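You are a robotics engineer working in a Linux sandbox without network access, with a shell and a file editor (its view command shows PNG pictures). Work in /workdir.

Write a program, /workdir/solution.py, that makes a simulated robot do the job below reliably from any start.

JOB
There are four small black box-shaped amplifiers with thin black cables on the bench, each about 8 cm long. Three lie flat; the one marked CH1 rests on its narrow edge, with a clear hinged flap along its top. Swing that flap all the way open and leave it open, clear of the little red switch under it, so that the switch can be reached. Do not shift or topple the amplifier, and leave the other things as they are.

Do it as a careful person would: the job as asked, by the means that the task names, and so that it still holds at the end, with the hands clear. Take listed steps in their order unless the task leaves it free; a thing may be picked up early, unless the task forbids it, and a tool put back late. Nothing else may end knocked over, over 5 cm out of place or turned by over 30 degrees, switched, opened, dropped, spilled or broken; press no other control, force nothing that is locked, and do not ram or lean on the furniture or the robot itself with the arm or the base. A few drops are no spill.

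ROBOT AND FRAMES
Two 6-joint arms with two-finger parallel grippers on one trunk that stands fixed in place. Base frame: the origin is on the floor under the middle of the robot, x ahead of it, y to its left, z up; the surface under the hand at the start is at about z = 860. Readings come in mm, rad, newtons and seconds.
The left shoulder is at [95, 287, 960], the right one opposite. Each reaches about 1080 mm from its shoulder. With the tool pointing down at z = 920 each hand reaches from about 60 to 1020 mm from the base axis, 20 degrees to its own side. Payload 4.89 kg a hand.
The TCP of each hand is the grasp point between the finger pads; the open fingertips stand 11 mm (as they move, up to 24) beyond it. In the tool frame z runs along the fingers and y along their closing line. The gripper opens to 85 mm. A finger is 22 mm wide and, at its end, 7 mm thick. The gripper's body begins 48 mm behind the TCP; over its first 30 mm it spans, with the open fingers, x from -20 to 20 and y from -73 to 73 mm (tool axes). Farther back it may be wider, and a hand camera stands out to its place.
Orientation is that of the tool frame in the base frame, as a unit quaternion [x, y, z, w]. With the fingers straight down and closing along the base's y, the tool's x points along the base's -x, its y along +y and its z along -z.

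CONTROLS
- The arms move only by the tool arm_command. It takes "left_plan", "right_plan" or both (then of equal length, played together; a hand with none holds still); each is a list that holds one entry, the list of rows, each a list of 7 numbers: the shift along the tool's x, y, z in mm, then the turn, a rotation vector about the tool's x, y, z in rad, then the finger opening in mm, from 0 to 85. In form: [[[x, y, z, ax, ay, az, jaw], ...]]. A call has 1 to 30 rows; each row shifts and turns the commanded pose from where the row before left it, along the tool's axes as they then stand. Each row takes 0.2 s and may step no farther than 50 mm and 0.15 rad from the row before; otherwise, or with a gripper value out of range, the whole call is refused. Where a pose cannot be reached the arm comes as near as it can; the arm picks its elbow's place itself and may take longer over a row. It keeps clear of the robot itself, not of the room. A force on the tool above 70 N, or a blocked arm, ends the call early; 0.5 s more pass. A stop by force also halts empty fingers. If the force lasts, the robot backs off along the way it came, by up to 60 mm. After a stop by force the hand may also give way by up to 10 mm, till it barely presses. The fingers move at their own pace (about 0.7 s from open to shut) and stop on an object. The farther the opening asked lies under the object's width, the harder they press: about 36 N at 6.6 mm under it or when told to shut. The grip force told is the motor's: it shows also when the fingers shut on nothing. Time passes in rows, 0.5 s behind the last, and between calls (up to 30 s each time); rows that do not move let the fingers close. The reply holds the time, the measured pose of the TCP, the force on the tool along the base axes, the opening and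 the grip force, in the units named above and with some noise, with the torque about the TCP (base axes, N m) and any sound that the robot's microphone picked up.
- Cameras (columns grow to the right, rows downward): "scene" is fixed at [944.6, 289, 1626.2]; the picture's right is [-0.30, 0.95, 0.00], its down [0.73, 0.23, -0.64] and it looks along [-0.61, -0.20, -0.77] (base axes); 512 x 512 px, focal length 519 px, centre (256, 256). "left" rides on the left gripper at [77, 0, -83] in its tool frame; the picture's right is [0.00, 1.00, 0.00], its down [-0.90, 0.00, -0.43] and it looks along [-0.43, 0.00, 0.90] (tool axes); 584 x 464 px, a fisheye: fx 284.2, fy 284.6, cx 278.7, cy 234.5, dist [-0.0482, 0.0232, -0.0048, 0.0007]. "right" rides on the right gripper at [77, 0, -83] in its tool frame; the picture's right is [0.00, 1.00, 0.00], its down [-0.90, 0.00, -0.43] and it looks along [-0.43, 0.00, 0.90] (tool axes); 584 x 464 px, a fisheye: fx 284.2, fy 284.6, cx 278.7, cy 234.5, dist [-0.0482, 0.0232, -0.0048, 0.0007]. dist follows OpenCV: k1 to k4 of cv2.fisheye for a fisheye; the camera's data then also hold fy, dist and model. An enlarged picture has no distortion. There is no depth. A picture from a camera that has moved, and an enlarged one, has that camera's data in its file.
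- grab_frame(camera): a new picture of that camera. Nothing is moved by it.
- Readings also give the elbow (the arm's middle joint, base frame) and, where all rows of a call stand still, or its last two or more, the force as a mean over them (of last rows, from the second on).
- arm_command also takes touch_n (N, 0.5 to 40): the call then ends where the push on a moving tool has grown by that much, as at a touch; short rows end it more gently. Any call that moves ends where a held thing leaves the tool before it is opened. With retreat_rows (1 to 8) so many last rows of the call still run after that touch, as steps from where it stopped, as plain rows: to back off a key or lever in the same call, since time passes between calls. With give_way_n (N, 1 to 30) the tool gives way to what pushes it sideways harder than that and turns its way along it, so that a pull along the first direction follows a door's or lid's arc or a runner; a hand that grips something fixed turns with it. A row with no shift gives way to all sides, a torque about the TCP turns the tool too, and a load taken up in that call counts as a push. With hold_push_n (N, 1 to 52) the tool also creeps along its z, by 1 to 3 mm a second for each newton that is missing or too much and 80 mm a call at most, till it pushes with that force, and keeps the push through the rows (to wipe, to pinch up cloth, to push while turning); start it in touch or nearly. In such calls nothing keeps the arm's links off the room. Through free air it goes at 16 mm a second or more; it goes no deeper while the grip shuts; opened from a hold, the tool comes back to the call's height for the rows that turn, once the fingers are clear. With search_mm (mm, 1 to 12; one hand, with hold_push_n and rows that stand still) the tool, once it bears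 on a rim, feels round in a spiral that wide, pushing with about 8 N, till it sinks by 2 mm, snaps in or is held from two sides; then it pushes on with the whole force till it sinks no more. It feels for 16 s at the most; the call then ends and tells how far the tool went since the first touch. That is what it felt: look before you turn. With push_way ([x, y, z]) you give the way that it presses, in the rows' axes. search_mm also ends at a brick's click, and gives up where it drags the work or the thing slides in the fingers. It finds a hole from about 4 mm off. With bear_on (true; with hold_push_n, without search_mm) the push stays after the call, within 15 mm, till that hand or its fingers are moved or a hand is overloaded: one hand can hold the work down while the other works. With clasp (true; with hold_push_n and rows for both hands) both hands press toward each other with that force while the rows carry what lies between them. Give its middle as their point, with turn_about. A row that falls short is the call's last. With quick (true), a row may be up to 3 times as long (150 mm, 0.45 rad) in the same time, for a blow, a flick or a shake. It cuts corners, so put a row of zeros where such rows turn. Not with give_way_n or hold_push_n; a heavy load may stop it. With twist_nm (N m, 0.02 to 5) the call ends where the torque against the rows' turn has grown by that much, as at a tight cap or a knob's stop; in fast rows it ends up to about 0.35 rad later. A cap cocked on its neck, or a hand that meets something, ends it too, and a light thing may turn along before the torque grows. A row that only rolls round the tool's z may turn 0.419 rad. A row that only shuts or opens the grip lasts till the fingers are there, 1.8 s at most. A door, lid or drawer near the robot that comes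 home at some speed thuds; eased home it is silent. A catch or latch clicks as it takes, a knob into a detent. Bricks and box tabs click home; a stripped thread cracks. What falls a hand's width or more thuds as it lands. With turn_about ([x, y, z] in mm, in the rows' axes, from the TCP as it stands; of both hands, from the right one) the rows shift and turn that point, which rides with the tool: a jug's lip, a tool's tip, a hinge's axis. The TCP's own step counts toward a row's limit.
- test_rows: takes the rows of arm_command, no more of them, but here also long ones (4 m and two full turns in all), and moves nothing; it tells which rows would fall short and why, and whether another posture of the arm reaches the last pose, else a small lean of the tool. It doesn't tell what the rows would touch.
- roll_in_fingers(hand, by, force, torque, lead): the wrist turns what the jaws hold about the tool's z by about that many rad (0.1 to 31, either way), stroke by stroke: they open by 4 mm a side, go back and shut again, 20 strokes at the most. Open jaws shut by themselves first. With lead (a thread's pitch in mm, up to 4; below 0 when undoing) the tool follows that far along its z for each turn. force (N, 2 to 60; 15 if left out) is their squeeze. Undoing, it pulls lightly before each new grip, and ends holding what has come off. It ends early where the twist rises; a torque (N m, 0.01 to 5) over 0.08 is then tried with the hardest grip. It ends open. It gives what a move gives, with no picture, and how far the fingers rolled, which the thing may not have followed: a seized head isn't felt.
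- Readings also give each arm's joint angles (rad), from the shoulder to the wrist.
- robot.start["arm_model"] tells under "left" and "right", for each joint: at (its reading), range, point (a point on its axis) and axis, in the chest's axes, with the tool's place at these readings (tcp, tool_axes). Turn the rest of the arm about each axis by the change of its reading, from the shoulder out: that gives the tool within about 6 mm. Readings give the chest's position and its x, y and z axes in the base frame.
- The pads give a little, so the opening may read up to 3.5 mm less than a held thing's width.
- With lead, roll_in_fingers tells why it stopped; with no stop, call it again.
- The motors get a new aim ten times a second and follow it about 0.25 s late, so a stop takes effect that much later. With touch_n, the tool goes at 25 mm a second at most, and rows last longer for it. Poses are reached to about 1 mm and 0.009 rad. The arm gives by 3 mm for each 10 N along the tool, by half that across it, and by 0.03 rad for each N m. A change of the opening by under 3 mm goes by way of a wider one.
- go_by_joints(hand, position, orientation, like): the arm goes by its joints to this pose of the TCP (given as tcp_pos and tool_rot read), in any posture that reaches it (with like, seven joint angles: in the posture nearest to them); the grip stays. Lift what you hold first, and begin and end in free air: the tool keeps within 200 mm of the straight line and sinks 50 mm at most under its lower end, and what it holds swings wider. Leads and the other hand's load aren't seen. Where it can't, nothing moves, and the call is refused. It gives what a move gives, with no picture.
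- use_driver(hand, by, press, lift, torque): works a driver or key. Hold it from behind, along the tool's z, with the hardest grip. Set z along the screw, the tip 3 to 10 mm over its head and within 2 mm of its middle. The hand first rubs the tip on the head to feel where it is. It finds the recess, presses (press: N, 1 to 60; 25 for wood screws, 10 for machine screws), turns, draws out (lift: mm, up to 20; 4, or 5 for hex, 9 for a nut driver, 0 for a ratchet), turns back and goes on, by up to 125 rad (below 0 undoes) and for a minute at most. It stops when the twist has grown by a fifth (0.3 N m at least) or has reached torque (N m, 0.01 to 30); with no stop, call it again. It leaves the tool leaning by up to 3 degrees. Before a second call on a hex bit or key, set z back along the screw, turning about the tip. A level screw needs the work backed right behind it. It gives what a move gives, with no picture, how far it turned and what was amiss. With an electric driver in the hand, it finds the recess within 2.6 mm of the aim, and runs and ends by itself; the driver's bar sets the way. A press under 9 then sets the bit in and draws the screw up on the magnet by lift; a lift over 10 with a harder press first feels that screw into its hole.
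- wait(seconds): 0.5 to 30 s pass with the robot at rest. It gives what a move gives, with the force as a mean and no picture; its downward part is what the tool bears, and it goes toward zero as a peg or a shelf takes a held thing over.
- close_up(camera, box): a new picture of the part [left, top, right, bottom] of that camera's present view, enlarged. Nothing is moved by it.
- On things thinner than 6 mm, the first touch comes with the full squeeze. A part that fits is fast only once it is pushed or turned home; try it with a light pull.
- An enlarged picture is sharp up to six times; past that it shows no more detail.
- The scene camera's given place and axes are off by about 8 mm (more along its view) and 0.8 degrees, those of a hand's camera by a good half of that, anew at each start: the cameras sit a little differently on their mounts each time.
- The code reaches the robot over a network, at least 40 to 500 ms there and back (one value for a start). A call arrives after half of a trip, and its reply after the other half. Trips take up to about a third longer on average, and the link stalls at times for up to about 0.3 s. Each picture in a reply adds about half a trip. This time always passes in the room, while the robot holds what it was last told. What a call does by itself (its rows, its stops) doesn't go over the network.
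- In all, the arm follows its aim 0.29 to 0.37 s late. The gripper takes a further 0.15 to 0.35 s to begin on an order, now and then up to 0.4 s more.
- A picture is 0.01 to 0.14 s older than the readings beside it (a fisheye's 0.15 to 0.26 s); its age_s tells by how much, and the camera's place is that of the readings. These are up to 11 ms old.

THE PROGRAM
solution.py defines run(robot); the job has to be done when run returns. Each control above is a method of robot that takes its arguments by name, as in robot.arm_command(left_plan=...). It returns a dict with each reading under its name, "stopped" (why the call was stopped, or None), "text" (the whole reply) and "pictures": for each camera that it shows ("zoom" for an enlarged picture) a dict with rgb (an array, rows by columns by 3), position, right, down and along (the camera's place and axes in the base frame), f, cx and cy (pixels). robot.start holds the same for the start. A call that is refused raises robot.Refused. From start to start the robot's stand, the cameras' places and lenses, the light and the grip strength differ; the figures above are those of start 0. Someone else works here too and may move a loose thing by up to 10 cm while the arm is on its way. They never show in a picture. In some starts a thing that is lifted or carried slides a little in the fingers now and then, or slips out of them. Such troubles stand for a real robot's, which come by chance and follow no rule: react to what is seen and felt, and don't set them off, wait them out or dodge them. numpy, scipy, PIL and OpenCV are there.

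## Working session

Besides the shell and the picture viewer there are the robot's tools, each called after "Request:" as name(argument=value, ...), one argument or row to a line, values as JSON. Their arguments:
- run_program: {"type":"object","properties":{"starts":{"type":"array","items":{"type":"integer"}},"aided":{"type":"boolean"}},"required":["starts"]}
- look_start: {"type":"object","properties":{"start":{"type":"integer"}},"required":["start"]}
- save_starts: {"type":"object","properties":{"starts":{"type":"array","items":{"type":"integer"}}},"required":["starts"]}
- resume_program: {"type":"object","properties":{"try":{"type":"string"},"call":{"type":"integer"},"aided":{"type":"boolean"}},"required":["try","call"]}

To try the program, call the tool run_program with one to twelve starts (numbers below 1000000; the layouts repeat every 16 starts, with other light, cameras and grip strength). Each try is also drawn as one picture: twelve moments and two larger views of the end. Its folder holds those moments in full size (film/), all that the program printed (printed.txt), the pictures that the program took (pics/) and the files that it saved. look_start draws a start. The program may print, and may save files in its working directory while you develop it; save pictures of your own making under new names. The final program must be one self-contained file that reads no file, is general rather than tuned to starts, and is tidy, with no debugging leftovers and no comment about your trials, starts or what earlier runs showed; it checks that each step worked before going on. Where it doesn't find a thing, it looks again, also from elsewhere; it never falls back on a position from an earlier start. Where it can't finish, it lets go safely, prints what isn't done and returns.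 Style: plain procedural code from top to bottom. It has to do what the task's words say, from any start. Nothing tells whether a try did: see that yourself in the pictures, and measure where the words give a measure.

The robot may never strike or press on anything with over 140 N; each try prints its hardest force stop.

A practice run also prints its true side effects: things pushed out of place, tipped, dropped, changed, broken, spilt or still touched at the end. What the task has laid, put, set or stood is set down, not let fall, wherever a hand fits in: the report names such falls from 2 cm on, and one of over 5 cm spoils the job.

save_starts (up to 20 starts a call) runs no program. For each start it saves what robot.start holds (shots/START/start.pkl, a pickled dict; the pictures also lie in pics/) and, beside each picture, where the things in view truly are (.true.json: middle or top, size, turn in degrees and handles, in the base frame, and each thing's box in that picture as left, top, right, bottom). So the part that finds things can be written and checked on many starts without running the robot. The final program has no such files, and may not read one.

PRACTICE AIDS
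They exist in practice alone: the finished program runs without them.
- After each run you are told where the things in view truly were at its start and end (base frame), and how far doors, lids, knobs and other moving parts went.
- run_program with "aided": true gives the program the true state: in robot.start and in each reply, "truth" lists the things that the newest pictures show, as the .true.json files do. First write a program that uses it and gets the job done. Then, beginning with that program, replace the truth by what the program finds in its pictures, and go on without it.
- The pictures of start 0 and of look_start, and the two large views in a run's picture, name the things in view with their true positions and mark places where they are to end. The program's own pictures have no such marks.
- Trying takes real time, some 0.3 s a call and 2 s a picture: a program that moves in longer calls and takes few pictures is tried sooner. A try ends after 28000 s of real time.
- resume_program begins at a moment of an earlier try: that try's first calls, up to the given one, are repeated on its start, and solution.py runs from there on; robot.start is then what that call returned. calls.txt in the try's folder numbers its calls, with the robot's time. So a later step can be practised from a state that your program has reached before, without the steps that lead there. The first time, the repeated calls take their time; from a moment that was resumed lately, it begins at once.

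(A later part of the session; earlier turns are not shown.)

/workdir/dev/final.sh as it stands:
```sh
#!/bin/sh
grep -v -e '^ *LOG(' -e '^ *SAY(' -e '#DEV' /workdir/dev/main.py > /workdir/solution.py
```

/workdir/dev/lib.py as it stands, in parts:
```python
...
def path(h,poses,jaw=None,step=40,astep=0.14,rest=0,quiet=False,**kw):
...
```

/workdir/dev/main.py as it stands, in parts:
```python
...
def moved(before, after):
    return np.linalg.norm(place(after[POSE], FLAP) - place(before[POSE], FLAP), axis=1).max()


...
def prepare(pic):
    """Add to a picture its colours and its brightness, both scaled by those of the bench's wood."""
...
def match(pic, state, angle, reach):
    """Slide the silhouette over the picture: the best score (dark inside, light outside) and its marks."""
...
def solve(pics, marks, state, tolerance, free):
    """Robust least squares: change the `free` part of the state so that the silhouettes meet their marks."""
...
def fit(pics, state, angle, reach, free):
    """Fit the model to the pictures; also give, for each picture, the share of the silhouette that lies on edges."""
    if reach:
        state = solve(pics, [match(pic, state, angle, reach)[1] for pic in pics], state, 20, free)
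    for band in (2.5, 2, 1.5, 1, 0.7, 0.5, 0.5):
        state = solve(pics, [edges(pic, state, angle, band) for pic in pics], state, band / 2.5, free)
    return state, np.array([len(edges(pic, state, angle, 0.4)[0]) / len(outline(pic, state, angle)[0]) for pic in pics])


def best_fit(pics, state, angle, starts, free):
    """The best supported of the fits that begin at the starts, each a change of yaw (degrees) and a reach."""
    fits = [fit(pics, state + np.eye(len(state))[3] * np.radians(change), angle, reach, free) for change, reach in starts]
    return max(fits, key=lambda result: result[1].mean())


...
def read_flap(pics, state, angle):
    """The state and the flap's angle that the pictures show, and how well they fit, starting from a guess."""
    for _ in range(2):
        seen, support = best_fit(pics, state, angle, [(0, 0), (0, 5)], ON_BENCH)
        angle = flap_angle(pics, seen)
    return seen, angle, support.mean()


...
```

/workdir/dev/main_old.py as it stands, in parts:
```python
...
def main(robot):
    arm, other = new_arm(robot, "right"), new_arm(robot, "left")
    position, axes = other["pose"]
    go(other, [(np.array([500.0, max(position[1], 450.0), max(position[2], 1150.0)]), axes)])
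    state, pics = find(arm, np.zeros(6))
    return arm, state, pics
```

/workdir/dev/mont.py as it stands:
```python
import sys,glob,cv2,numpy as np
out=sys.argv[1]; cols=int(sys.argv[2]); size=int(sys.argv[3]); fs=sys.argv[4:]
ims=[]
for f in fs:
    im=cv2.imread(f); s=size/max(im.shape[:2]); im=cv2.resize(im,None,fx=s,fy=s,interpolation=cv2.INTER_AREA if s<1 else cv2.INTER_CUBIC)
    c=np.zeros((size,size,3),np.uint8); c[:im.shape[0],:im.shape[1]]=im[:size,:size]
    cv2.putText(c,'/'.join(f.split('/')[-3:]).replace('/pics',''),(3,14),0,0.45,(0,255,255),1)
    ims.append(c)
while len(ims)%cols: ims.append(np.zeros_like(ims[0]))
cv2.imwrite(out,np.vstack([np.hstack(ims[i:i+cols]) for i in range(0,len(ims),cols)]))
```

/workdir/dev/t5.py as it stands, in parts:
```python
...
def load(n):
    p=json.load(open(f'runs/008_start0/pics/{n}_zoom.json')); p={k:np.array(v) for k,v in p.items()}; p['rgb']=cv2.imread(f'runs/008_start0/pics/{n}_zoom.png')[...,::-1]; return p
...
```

```bash
cd /workdir; cp dev/main.py dev/main_prev.py; python3 - <<'E'
s=open('dev/main.py').read()
old="""        state = solve(pics, [match(pic, state, angle, reach)[1] for pic in pics], state, 20, free)
    for band in (2.5, 2, 1.5, 1, 0.7, 0.5, 0.5):
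"""
new="""        marks = [match(pic, state, angle, reach)[1] for pic in pics]
        for tolerance in (20, 4, 2):
            state = solve(pics, marks, state, tolerance, free)
    for band in (2.5 + reach / 8, 2.5 + reach / 16, 2.5, 2, 1.5, 1, 0.7, 0.5, 0.5):
"""
assert old in s
s=s.replace(old,new)
open('dev/main.py','w').write(s)
E
cat > dev/t15.py <<'E'
import os
os.environ['OMP_NUM_THREADS']='1'; os.environ['OPENBLAS_NUM_THREADS']='1'
import sys,pickle,time,glob
sys.path.insert(0,'dev')
import numpy as np, main as M, main_prev as P, cv2
np.set_printoptions(precision=2,suppress=True,linewidth=200)
for f in sorted(glob.glob('runs/01[5-9]*/data.pkl')+glob.glob('runs/022*/data.pkl')):
    D=pickle.load(open(f,'rb')); state=None; ang=0.0
    for d in D:
        if d[0]=='close' and len(d[1])==11: state=d[1]
        if state is None: continue
        if d[0]=='hover':
            pics=[M.prepare(p) for p in d[-1]]
            o=[]
            for m in (P,M):
                s,su=m.best_fit(pics,state,ang,[(0,0),(0,5)],M.ON_BENCH); o+=[M.moved(s,state),su[0]]
            print(f[5:17],'hover',np.array(o))
        if d[0]=='check':
            pics=[M.prepare(p) for p in d[-1]]
            o=[]
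            g=np.radians(30 if d[3]<60 else 110) if d[3]>10 else 0
            for m in (P,M):
                s,a,su=m.read_flap(pics,state,g); o+=[M.moved(s,state),su,np.degrees(a)]
            print(f[5:17],'check',np.array(o)); state=d[1]; ang=np.radians(d[3])
E
time python3 dev/t15.py
```

```text
015_start4/d hover [0.11 0.8  0.12 0.8 ]
015_start4/d check [ 0.83  0.47 32.5   0.83  0.47 32.5 ]
015_start4/d hover [0.33 0.73 0.34 0.73]
015_start4/d check [  0.13   0.44 110.5    0.13   0.44 110.5 ]
015_start5/d hover [0.3  0.52 0.3  0.53]
015_start5/d check [0.23 0.57 0.   0.23 0.57 0.  ]
015_start5/d hover [0.15 0.55 0.15 0.55]
015_start5/d check [0.3  0.55 0.5  0.3  0.55 0.5 ]
015_start5/d hover [0.31 0.5  0.3  0.5 ]
015_start5/d check [0.39 0.57 0.   0.39 0.57 0.  ]
015_start5/d hover [0.21 0.59 0.21 0.59]
015_start5/d check [ 0.2   0.54 31.    0.19  0.54 31.  ]
015_start5/d hover [0.3  0.84 0.29 0.84]
015_start5/d check [  0.26   0.38 110.5    0.26   0.38 110.5 ]
015_start6/d hover [0.18 0.57 0.18 0.57]
015_start6/d check [ 0.73  0.45 29.5   0.72  0.45 29.5 ]
015_start6/d hover [0.27 0.6  0.26 0.59]
015_start6/d check [  0.41   0.37 111.     0.41   0.37 111.  ]
018_start1/d hover [0.79 0.42 0.8  0.42]
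018_start1/d check [ 0.25  0.57 30.    0.25  0.57 30.  ]
018_start1/d hover [0.11 0.58 0.11 0.58]
018_start1/d check [  0.4    0.38 110.     0.4    0.38 110.  ]
018_start3/d hover [0.17 0.62 0.17 0.62]
018_start3/d check [ 1.02  0.49 31.    1.02  0.49 31.  ]
018_start3/d hover [0.33 0.82 0.32 0.82]
018_start3/d check [  0.74   0.31 110.     0.75   0.31 110.  ]
018_start5/d hover [0.35 0.54 0.34 0.53]
018_start5/d check [ 0.46  0.59 30.    0.46  0.59 30.  ]
018_start5/d hover [0.32 0.88 0.33 0.88]
018_start5/d check [  0.52   0.39 110.     0.52   0.39 110.  ]
022_start10/ hover [0.31 0.45 0.31 0.45]
022_start10/ check [ 1.1   0.45 31.5   1.1   0.45 31.5 ]
022_start10/ hover [0.57 0.71 0.58 0.71]
022_start10/ check [  0.76   0.3  111.     0.76   0.3  111.  ]
022_start11/ hover [0.29 0.5  0.3  0.5 ]
022_start11/ check [ 1.12  0.54 33.    1.12  0.54 33.  ]
022_start11/ hover [0.77 0.71 0.78 0.71]
022_start11/ check [  0.42   0.34 110.5    0.42   0.34 110.5 ]
022_start12/ hover [0.08 0.65 0.09 0.65]
022_start12/ check [ 0.96  0.51 30.5   0.96  0.51 30.5 ]
022_start12/ hover [0.43 0.77 0.42 0.77]
022_start12/ check [  1.05   0.39 110.     1.05   0.39 110.  ]
022_start9/d hover [0.29 0.42 0.28 0.42]
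022_start9/d check [ 1.18  0.5  31.5   1.18  0.5  31.5 ]
022_start9/d hover [0.19 0.77 0.19 0.78]
022_start9/d check [  0.72   0.29 110.     0.73   0.29 110.  ]
real	2m51.984s
user	2m51.665s
sys	0m0.252s
```

```bash
cd /workdir; sh dev/final.sh; python3 -m pyflakes solution.py 2>&1 | head; python3 -c "import ast;ast.parse(open('solution.py').read())"; grep -n -e LOG -e SAY -e DEV -e 'open(' -e pickle -e truth solution.py; wc -l solution.py; awk 'length>130{print FILENAME": "FNR": "length}' solution.py; python3 - <<'E'
import re
s=open('/workdir/solution.py').read()
import ast
t=ast.parse(s)
names=[n.name for n in t.body if isinstance(n,(ast.FunctionDef,ast.ClassDef))]+[x.id for n in t.body if isinstance(n,ast.Assign) for tg in n.targets for x in ast.walk(tg) if isinstance(x,ast.Name)]
print([n for n in names if len(re.findall(r'\b'+n+r'\b',s))<2])
E
```

```text
python3.13: No module named pyflakes
520:def push_open(arm, state, angle):
549:        return unlatch(arm, state, angle) if angle < AJAR else push_open(arm, state, angle)
580 solution.py
['run']
```

Request:
run_program(
  starts=[13,15,16,117,230,343],
)

```text
start 13: the program ran to its end; ended at 97 s after 69 calls; force stops 0; side effects: none; picture: runs/023_start13/film.png
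truly, at the start (base frame, mm): fibre amplifier cover middle [617.0, 16.0, 888.0], turned to -0.0 degrees (shut 0.0, open 110.0); carton lid middle [527.0, -362.0, 972.0], turned to -0.0 degrees (shut 0.0, open 175.0); parts carton middle [525.0, -362.0, 916.0], turned 91.0 degrees; grey cable coil middle [559.0, -148.0, 867.0], turned -10.0 degrees; grey sensor lead middle [620.0, -220.0, 866.0]; angled pick head middle [676.0, -144.0, 871.0], turned 49.0 degrees; angled pick head plunger middle [686.0, -193.0, 873.0], slid to -0.0 (shut 0.0, open 5.0); side pick head plunger middle [688.0, -266.0, 872.0], slid to -0.0 (shut 0.0, open 5.0); grey sensor lead middle [665.0, -332.0, 876.0]; sprung pick pad middle [678.0, -107.0, 875.0], slid to -0.0 (shut 0.0, open 3.0); grey sensor lead middle [714.0, -152.0, 870.0]; fibre amplifier cover middle [672.0, -63.0, 874.0], turned to 0.0 degrees (shut 0.0, open 110.0); side pick head middle [725.0, -228.0, 871.0], turned -89.0 degrees; fibre amplifier middle [681.0, -49.0, 876.0], turned 124.0 degrees; fibre amplifier middle [627.0, -21.0, 865.0], turned 76.0 degrees; fibre amplifier cover middle [640.0, -30.0, 865.0], turned to 0.0 degrees (shut 0.0, open 110.0)
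truly, at the end (base frame, mm): fibre amplifier cover middle [629.0, 63.0, 917.0], turned to 110.0 degrees (shut 0.0, open 110.0); fibre amplifier mode switch middle [610.0, -10.0, 886.0], slid to 0.0 (shut 0.0, open 3.0); fibre amplifier middle [618.0, 23.0, 872.0], turned 75.0 degrees; black sensor lead middle [653.0, -20.0, 874.0]; fibre amplifier middle [627.0, -21.0, 865.0], turned 76.0 degrees; black sensor lead middle [627.0, 15.0, 864.0]; black sensor lead middle [660.0, 26.0, 868.0]; fibre amplifier cover middle [640.0, -30.0, 865.0], turned to 0.0 degrees (shut 0.0, open 110.0); fibre amplifier middle [681.0, -49.0, 876.0], turned 124.0 degrees; cable marker sleeve middle [637.0, 24.0, 863.0], turned 35.0 degrees; fibre amplifier cover middle [672.0, -63.0, 874.0], turned to 0.0 degrees (shut 0.0, open 110.0); black cable coil middle [570.0, 46.0, 870.0], turned 48.0 degrees; black sensor lead middle [617.0, 71.0, 867.0]; black cable coil middle [674.0, -36.0, 867.0], turned -97.0 degrees; fibre amplifier middle [663.0, 62.0, 867.0], turned 108.0 degrees; fibre amplifier cover middle [679.0, 61.0, 868.0], turned to -0.0 degrees (shut 0.0, open 110.0)
truly, parts that move: fibre amplifier cover turns from 0 (shut) to 110 (open) degrees: -0 at the start, -0 to 1.4 on the way, 1.4 at the end; carton lid turns from 0 (shut) to 175 (open) degrees: -0 at the start, -0 to -0 on the way, -0 at the end; angled pick head plunger slides from 0 (shut) to 5 (open) mm: -0 at the start, -0 to -0 on the way, -0 at the end; side pick head plunger slides from 0 (shut) to 5 (open) mm: -0 at the start, -0 to -0 on the way, -0 at the end; sprung pick pad slides from 0 (shut) to 3 (open) mm: -0 at the start, -0 to -0 on the way, -0 at the end; fibre amplifier cover turns from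 0 (shut) to 110 (open) degrees: 0 at the start, 0 to 0 on the way, 0 at the end; fibre amplifier cover turns from 0 (shut) to 110 (open) degrees: 0 at the start, 0 to 0 on the way, 0 at the end; fibre amplifier cover turns from 0 (shut) to 110 (open) degrees: -0 at the start, -0 to -0 on the way, -0 at the end
The flap is all the way open.

start 15: the program ran to its end; ended at 98 s after 68 calls; force stops 0; side effects: none; picture: runs/023_start15/film.png
truly, at the start (base frame, mm): fibre amplifier cover middle [617.0, -34.0, 888.0], turned to -0.0 degrees (shut 0.0, open 110.0); carton lid middle [527.0, -412.0, 972.0], turned to -0.0 degrees (shut 0.0, open 175.0); parts carton middle [525.0, -412.0, 916.0], turned 91.0 degrees; grey sensor lead middle [665.0, -382.0, 876.0]; upright head plunger middle [722.0, -424.0, 877.0], slid to -0.0 (shut 0.0, open 5.0); grey cable coil middle [674.0, -419.0, 866.0], turned 162.0 degrees; side pick head plunger middle [688.0, -316.0, 872.0], slid to -0.0 (shut 0.0, open 5.0); grey sensor lead middle [705.0, -475.0, 863.0]; upright pick head middle [760.0, -402.0, 873.0], turned -93.0 degrees; sprung pick pad middle [777.0, -375.0, 877.0], slid to -0.0 (shut 0.0, open 3.0); grey sensor lead middle [620.0, -270.0, 866.0]; side pick head middle [725.0, -278.0, 871.0], turned -89.0 degrees; angled pick head plunger middle [686.0, -243.0, 873.0], slid to -0.0 (shut 0.0, open 5.0); pick head plug middle [789.0, -445.0, 865.0], turned 31.0 degrees; sprung pick pad middle [735.0, -238.0, 876.0], slid to -0.0 (shut 0.0, open 3.0); black sensor lead middle [782.0, -282.0, 868.0]
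truly, at the end (base frame, mm): fibre amplifier cover middle [630.0, 13.0, 917.0], turned to 110.0 degrees (shut 0.0, open 110.0); fibre amplifier mode switch middle [610.0, -60.0, 886.0], slid to 0.0 (shut 0.0, open 3.0); fibre amplifier middle [619.0, -28.0, 872.0], turned 75.0 degrees; black sensor lead middle [653.0, -70.0, 874.0]; fibre amplifier middle [627.0, -71.0, 865.0], turned 76.0 degrees; black sensor lead middle [627.0, -35.0, 864.0]; black sensor lead middle [660.0, -24.0, 868.0]; fibre amplifier cover middle [640.0, -80.0, 865.0], turned to 0.0 degrees (shut 0.0, open 110.0); fibre amplifier middle [681.0, -99.0, 876.0], turned 124.0 degrees; cable marker sleeve middle [637.0, -26.0, 863.0], turned 35.0 degrees; fibre amplifier cover middle [672.0, -113.0, 874.0], turned to 0.0 degrees (shut 0.0, open 110.0); black cable coil middle [570.0, -4.0, 870.0], turned 47.0 degrees; black sensor lead middle [618.0, 21.0, 867.0]; black cable coil middle [674.0, -86.0, 867.0], turned -97.0 degrees; fibre amplifier middle [663.0, 12.0, 867.0], turned 108.0 degrees; fibre amplifier cover middle [679.0, 11.0, 868.0], turned to -0.0 degrees (shut 0.0, open 110.0)
truly, parts that move: fibre amplifier cover turns from 0 (shut) to 110 (open) degrees: -0 at the start, -0 to -0 on the way, -0 at the end; carton lid turns from 0 (shut) to 175 (open) degrees: -0 at the start, -0 to -0 on the way, -0 at the end; upright head plunger slides from 0 (shut) to 5 (open) mm: -0 at the start, -0 to -0 on the way, -0 at the end; side pick head plunger slides from 0 (shut) to 5 (open) mm: -0 at the start, -0 to -0 on the way, -0 at the end; sprung pick pad slides from 0 (shut) to 3 (open) mm: -0 at the start, -0 to -0 on the way, -0 at the end; angled pick head plunger slides from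 0 (shut) to 5 (open) mm: -0 at the start, -0 to -0 on the way, -0 at the end; fibre amplifier cover turns from 0 (shut) to 110 (open) degrees: -0 at the start, -0 to 110 on the way, 110 at the end; fibre amplifier cover turns from 0 (shut) to 110 (open) degrees: -0 at the start, -0 to -0 on the way, -0 at the end
The flap is all the way open.

start 16: the program ran to its end; ended at 118 s after 72 calls; force stops 0; side effects: none; picture: runs/023_start16/film.png
truly, at the start (base frame, mm): fibre amplifier cover middle [567.0, 66.0, 888.0], turned to -0.0 degrees (shut 0.0, open 110.0); carton lid middle [477.0, -312.0, 972.0], turned to -0.0 degrees (shut 0.0, open 175.0); parts carton middle [475.0, -312.0, 916.0], turned 91.0 degrees; grey sensor lead middle [570.0, -170.0, 866.0]; grey cable coil middle [509.0, -98.0, 867.0], turned -10.0 degrees; angled pick head plunger middle [636.0, -143.0, 873.0], slid to -0.0 (shut 0.0, open 5.0); side pick head plunger middle [638.0, -216.0, 872.0], slid to -0.0 (shut 0.0, open 5.0); angled pick head middle [626.0, -94.0, 871.0], turned 49.0 degrees; grey sensor lead middle [615.0, -282.0, 876.0]; slot sensor plug middle [705.0, 286.0, 864.0], turned -55.0 degrees; black sensor lead middle [729.0, 254.0, 867.0]; side pick head middle [675.0, -178.0, 871.0], turned -89.0 degrees; black sensor lead middle [660.0, 191.0, 863.0]; sprung pick pad middle [685.0, -138.0, 876.0], slid to -0.0 (shut 0.0, open 3.0); cable marker sleeve middle [615.0, 185.0, 863.0], turned 38.0 degrees; sprung pick pad middle [628.0, -57.0, 875.0], slid to -0.0 (shut 0.0, open 3.0)
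truly, at the end (base frame, mm): fibre amplifier cover middle [580.0, 112.0, 917.0], turned to 110.0 degrees (shut 0.0, open 110.0); fibre amplifier mode switch middle [560.0, 40.0, 886.0], slid to 0.0 (shut 0.0, open 3.0); fibre amplifier middle [569.0, 72.0, 872.0], turned 75.0 degrees; black sensor lead middle [603.0, 30.0, 874.0]; fibre amplifier middle [577.0, 29.0, 865.0], turned 76.0 degrees; black sensor lead middle [577.0, 65.0, 864.0]; black sensor lead middle [610.0, 76.0, 868.0]; fibre amplifier cover middle [590.0, 20.0, 865.0], turned to 0.0 degrees (shut 0.0, open 110.0); cable marker sleeve middle [587.0, 74.0, 863.0], turned 35.0 degrees; fibre amplifier middle [631.0, 1.0, 876.0], turned 124.0 degrees; fibre amplifier cover middle [622.0, -13.0, 874.0], turned to 0.0 degrees (shut 0.0, open 110.0); black cable coil middle [520.0, 96.0, 870.0], turned 47.0 degrees; black sensor lead middle [568.0, 120.0, 867.0]; black cable coil middle [624.0, 14.0, 867.0], turned -97.0 degrees; fibre amplifier middle [613.0, 112.0, 867.0], turned 108.0 degrees; fibre amplifier cover middle [629.0, 111.0, 868.0], turned to -0.0 degrees (shut 0.0, open 110.0)
truly, parts that move: fibre amplifier cover turns from 0 (shut) to 110 (open) degrees: -0 at the start, -0 to -0 on the way, -0 at the end; carton lid turns from 0 (shut) to 175 (open) degrees: -0 at the start, -0 to -0 on the way, -0 at the end; angled pick head plunger slides from 0 (shut) to 5 (open) mm: -0 at the start, -0 to -0 on the way, -0 at the end; side pick head plunger slides from 0 (shut) to 5 (open) mm: -0 at the start, -0 to -0 on the way, -0 at the end; sprung pick pad slides from 0 (shut) to 3 (open) mm: -0 at the start, -0 to -0 on the way, -0 at the end; fibre amplifier cover turns from 0 (shut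) to 110 (open) degrees: -0 at the start, -0 to 110 on the way, 110 at the end; upright head plunger slides from 0 (shut) to 5 (open) mm: -0 at the start, -0 to -0 on the way, -0 at the end; fibre amplifier cover turns from 0 (shut) to 110 (open) degrees: 0 at the start, 0 to 0 on the way, 0 at the end
The flap is all the way open.

start 117: the program ran to its end; ended at 102 s after 69 calls; force stops 0; side effects: none; picture: runs/023_start117/film.png
truly, at the start (base frame, mm): fibre amplifier cover middle [617.0, -34.0, 888.0], turned to -0.0 degrees (shut 0.0, open 110.0); carton lid middle [527.0, -412.0, 972.0], turned to -0.0 degrees (shut 0.0, open 175.0); black sensor lead middle [650.0, 63.0, 865.0]; cable marker sleeve middle [665.0, 85.0, 863.0], turned 38.0 degrees; grey cable coil middle [559.0, -198.0, 867.0], turned -10.0 degrees; black sensor lead middle [618.0, 21.0, 867.0]; black cable coil middle [570.0, -4.0, 870.0], turned 47.0 degrees; black sensor lead middle [710.0, 91.0, 863.0]; grey sensor lead middle [620.0, -270.0, 866.0]; fibre amplifier middle [663.0, 12.0, 867.0], turned 108.0 degrees; fibre amplifier middle [619.0, -28.0, 872.0], turned 75.0 degrees; angled pick head middle [676.0, -194.0, 871.0], turned 49.0 degrees; fibre amplifier cover middle [679.0, 11.0, 868.0], turned to -0.0 degrees (shut 0.0, open 110.0); black cable coil middle [709.0, 49.0, 864.0], turned 90.0 degrees; sprung pick pad middle [678.0, -157.0, 875.0], slid to -0.0 (shut 0.0, open 3.0); parts carton middle [525.0, -412.0, 916.0], turned 91.0 degrees
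truly, at the end (base frame, mm): fibre amplifier cover middle [629.0, 12.0, 917.0], turned to 110.0 degrees (shut 0.0, open 110.0); fibre amplifier mode switch middle [610.0, -60.0, 886.0], slid to 0.0 (shut 0.0, open 3.0); fibre amplifier middle [618.0, -28.0, 872.0], turned 75.0 degrees; black sensor lead middle [653.0, -70.0, 874.0]; fibre amplifier middle [627.0, -71.0, 865.0], turned 76.0 degrees; black sensor lead middle [627.0, -35.0, 864.0]; black sensor lead middle [660.0, -24.0, 868.0]; fibre amplifier cover middle [640.0, -80.0, 865.0], turned to 0.0 degrees (shut 0.0, open 110.0); fibre amplifier middle [681.0, -99.0, 876.0], turned 124.0 degrees; cable marker sleeve middle [637.0, -26.0, 863.0], turned 35.0 degrees; fibre amplifier cover middle [672.0, -113.0, 874.0], turned to 0.0 degrees (shut 0.0, open 110.0); black cable coil middle [570.0, -4.0, 870.0], turned 48.0 degrees; black sensor lead middle [617.0, 21.0, 867.0]; black cable coil middle [674.0, -86.0, 867.0], turned -97.0 degrees; fibre amplifier middle [663.0, 12.0, 867.0], turned 108.0 degrees; fibre amplifier cover middle [679.0, 11.0, 868.0], turned to -0.0 degrees (shut 0.0, open 110.0)
truly, parts that move: fibre amplifier cover turns from 0 (shut) to 110 (open) degrees: -0 at the start, -0 to 110 on the way, 110 at the end; carton lid turns from 0 (shut) to 175 (open) degrees: -0 at the start, -0 to -0 on the way, -0 at the end; fibre amplifier cover turns from 0 (shut) to 110 (open) degrees: -0 at the start, -0 to -0 on the way, -0 at the end; sprung pick pad slides from 0 (shut) to 3 (open) mm: -0 at the start, -0 to -0 on the way, -0 at the end; angled pick head plunger slides from 0 (shut) to 5 (open) mm: -0 at the start, -0 to -0 on the way, -0 at the end; fibre amplifier cover turns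 from 0 (shut) to 110 (open) degrees: 0 at the start, 0 to 0 on the way, 0 at the end; fibre amplifier cover turns from 0 (shut) to 110 (open) degrees: 0 at the start, 0 to 0 on the way, 0 at the end; side pick head plunger slides from 0 (shut) to 5 (open) mm: -0 at the start, -0 to -0 on the way, -0 at the end
The flap is all the way open.

start 230: the program ran to its end; ended at 97 s after 68 calls; force stops 0; side effects: none; picture: runs/023_start230/film.png
truly, at the start (base frame, mm): fibre amplifier cover middle [567.0, 66.0, 888.0], turned to -0.0 degrees (shut 0.0, open 110.0); carton lid middle [477.0, -312.0, 972.0], turned to -0.0 degrees (shut 0.0, open 175.0); grey sensor lead middle [570.0, -170.0, 866.0]; parts carton middle [475.0, -312.0, 916.0], turned 91.0 degrees; grey cable coil middle [509.0, -98.0, 867.0], turned -10.0 degrees; angled pick head plunger middle [636.0, -143.0, 873.0], slid to -0.0 (shut 0.0, open 5.0); angled pick head middle [626.0, -94.0, 871.0], turned 49.0 degrees; side pick head plunger middle [638.0, -216.0, 872.0], slid to -0.0 (shut 0.0, open 5.0); grey sensor lead middle [615.0, -282.0, 876.0]; cable marker sleeve middle [615.0, 185.0, 863.0], turned 38.0 degrees; slot sensor plug middle [705.0, 286.0, 864.0], turned -55.0 degrees; black sensor lead middle [660.0, 191.0, 863.0]; sprung pick pad middle [628.0, -57.0, 875.0], slid to -0.0 (shut 0.0, open 3.0); side pick head middle [675.0, -178.0, 871.0], turned -89.0 degrees; black sensor lead middle [600.0, 163.0, 865.0]; sprung pick pad middle [685.0, -138.0, 876.0], slid to -0.0 (shut 0.0, open 3.0)
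truly, at the end (base frame, mm): fibre amplifier cover middle [579.0, 113.0, 917.0], turned to 110.0 degrees (shut 0.0, open 110.0); fibre amplifier mode switch middle [559.0, 40.0, 886.0], slid to 0.0 (shut 0.0, open 3.0); fibre amplifier middle [568.0, 72.0, 872.0], turned 75.0 degrees; black sensor lead middle [603.0, 30.0, 874.0]; fibre amplifier middle [577.0, 29.0, 865.0], turned 76.0 degrees; black sensor lead middle [577.0, 65.0, 864.0]; black sensor lead middle [610.0, 76.0, 868.0]; fibre amplifier cover middle [590.0, 20.0, 865.0], turned to 0.0 degrees (shut 0.0, open 110.0); fibre amplifier middle [631.0, 1.0, 876.0], turned 124.0 degrees; cable marker sleeve middle [587.0, 74.0, 863.0], turned 35.0 degrees; fibre amplifier cover middle [622.0, -13.0, 874.0], turned to 0.0 degrees (shut 0.0, open 110.0); black cable coil middle [520.0, 96.0, 870.0], turned 48.0 degrees; black sensor lead middle [567.0, 121.0, 867.0]; black cable coil middle [624.0, 14.0, 867.0], turned -97.0 degrees; fibre amplifier middle [613.0, 112.0, 867.0], turned 108.0 degrees; fibre amplifier cover middle [629.0, 111.0, 868.0], turned to -0.0 degrees (shut 0.0, open 110.0)
truly, parts that move: fibre amplifier cover turns from 0 (shut) to 110 (open) degrees: -0 at the start, -0 to -0 on the way, -0 at the end; carton lid turns from 0 (shut) to 175 (open) degrees: -0 at the start, -0 to -0 on the way, -0 at the end; angled pick head plunger slides from 0 (shut) to 5 (open) mm: -0 at the start, -0 to -0 on the way, -0 at the end; side pick head plunger slides from 0 (shut) to 5 (open) mm: -0 at the start, -0 to -0 on the way, -0 at the end; sprung pick pad slides from 0 (shut) to 3 (open) mm: -0 at the start, -0 to -0 on the way, -0 at the end; fibre amplifier cover turns from 0 (shut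) to 110 (open) degrees: -0 at the start, -0 to 0.9 on the way, 0.9 at the end; fibre amplifier cover turns from 0 (shut) to 110 (open) degrees: 0 at the start, 0 to 0 on the way, 0 at the end; fibre amplifier cover turns from 0 (shut) to 110 (open) degrees: 0 at the start, 0 to 0 on the way, 0 at the end
The flap is all the way open.

start 343: the program ran to its end; ended at 100 s after 69 calls; force stops 0; side effects: none; picture: runs/023_start343/film.png
truly, at the start (base frame, mm): fibre amplifier cover middle [617.0, 16.0, 888.0], turned to -0.0 degrees (shut 0.0, open 110.0); carton lid middle [527.0, -362.0, 972.0], turned to -0.0 degrees (shut 0.0, open 175.0); grey cable coil middle [559.0, -148.0, 867.0], turned -10.0 degrees; grey sensor lead middle [620.0, -220.0, 866.0]; angled pick head middle [676.0, -144.0, 871.0], turned 49.0 degrees; sprung pick pad middle [678.0, -107.0, 875.0], slid to -0.0 (shut 0.0, open 3.0); angled pick head plunger middle [686.0, -193.0, 873.0], slid to -0.0 (shut 0.0, open 5.0); parts carton middle [525.0, -362.0, 916.0], turned 91.0 degrees; fibre amplifier cover middle [672.0, -63.0, 874.0], turned to 0.0 degrees (shut 0.0, open 110.0); fibre amplifier middle [627.0, -21.0, 865.0], turned 76.0 degrees; fibre amplifier cover middle [640.0, -30.0, 865.0], turned to 0.0 degrees (shut 0.0, open 110.0); fibre amplifier middle [681.0, -49.0, 876.0], turned 124.0 degrees; grey sensor lead middle [714.0, -152.0, 870.0]; black sensor lead middle [653.0, -20.0, 874.0]; side pick head plunger middle [688.0, -266.0, 872.0], slid to -0.0 (shut 0.0, open 5.0); sprung pick pad middle [735.0, -188.0, 876.0], slid to -0.0 (shut 0.0, open 3.0)
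truly, at the end (base frame, mm): fibre amplifier cover middle [629.0, 62.0, 917.0], turned to 110.0 degrees (shut 0.0, open 110.0); fibre amplifier mode switch middle [610.0, -10.0, 886.0], slid to 0.0 (shut 0.0, open 3.0); fibre amplifier middle [618.0, 22.0, 872.0], turned 75.0 degrees; black sensor lead middle [653.0, -20.0, 874.0]; fibre amplifier middle [627.0, -21.0, 865.0], turned 76.0 degrees; black sensor lead middle [627.0, 15.0, 864.0]; black sensor lead middle [660.0, 26.0, 868.0]; fibre amplifier cover middle [640.0, -30.0, 865.0], turned to 0.0 degrees (shut 0.0, open 110.0); fibre amplifier middle [681.0, -49.0, 876.0], turned 124.0 degrees; cable marker sleeve middle [637.0, 24.0, 863.0], turned 35.0 degrees; fibre amplifier cover middle [672.0, -63.0, 874.0], turned to 0.0 degrees (shut 0.0, open 110.0); black cable coil middle [570.0, 46.0, 870.0], turned 48.0 degrees; black sensor lead middle [617.0, 71.0, 867.0]; black cable coil middle [674.0, -36.0, 867.0], turned -97.0 degrees; fibre amplifier middle [663.0, 62.0, 867.0], turned 108.0 degrees; fibre amplifier cover middle [679.0, 61.0, 868.0], turned to -0.0 degrees (shut 0.0, open 110.0)
truly, parts that move: fibre amplifier cover turns from 0 (shut) to 110 (open) degrees: -0 at the start, -0 to 110 on the way, 110 at the end; carton lid turns from 0 (shut) to 175 (open) degrees: -0 at the start, -0 to -0 on the way, -0 at the end; sprung pick pad slides from 0 (shut) to 3 (open) mm: -0 at the start, -0 to -0 on the way, -0 at the end; angled pick head plunger slides from 0 (shut) to 5 (open) mm: -0 at the start, -0 to -0 on the way, -0 at the end; fibre amplifier cover turns from 0 (shut) to 110 (open) degrees: 0 at the start, 0 to 0 on the way, 0 at the end; fibre amplifier cover turns from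 0 (shut) to 110 (open) degrees: 0 at the start, 0 to 0 on the way, 0 at the end; side pick head plunger slides from 0 (shut) to 5 (open) mm: -0 at the start, -0 to -0 on the way, -0 at the end; fibre amplifier cover turns from 0 (shut) to 110 (open) degrees: -0 at the start, -0 to -0 on the way, -0 at the end
The flap is all the way open.
```

```bash
cd /workdir; python3 dev/mont.py pics/m.png 3 430 $(for s in 13 15 16 117 230 343; do ls runs/023_start$s/pics/*zoom.png | tail -2 | head -1; done)
```

```text
(no output)
```

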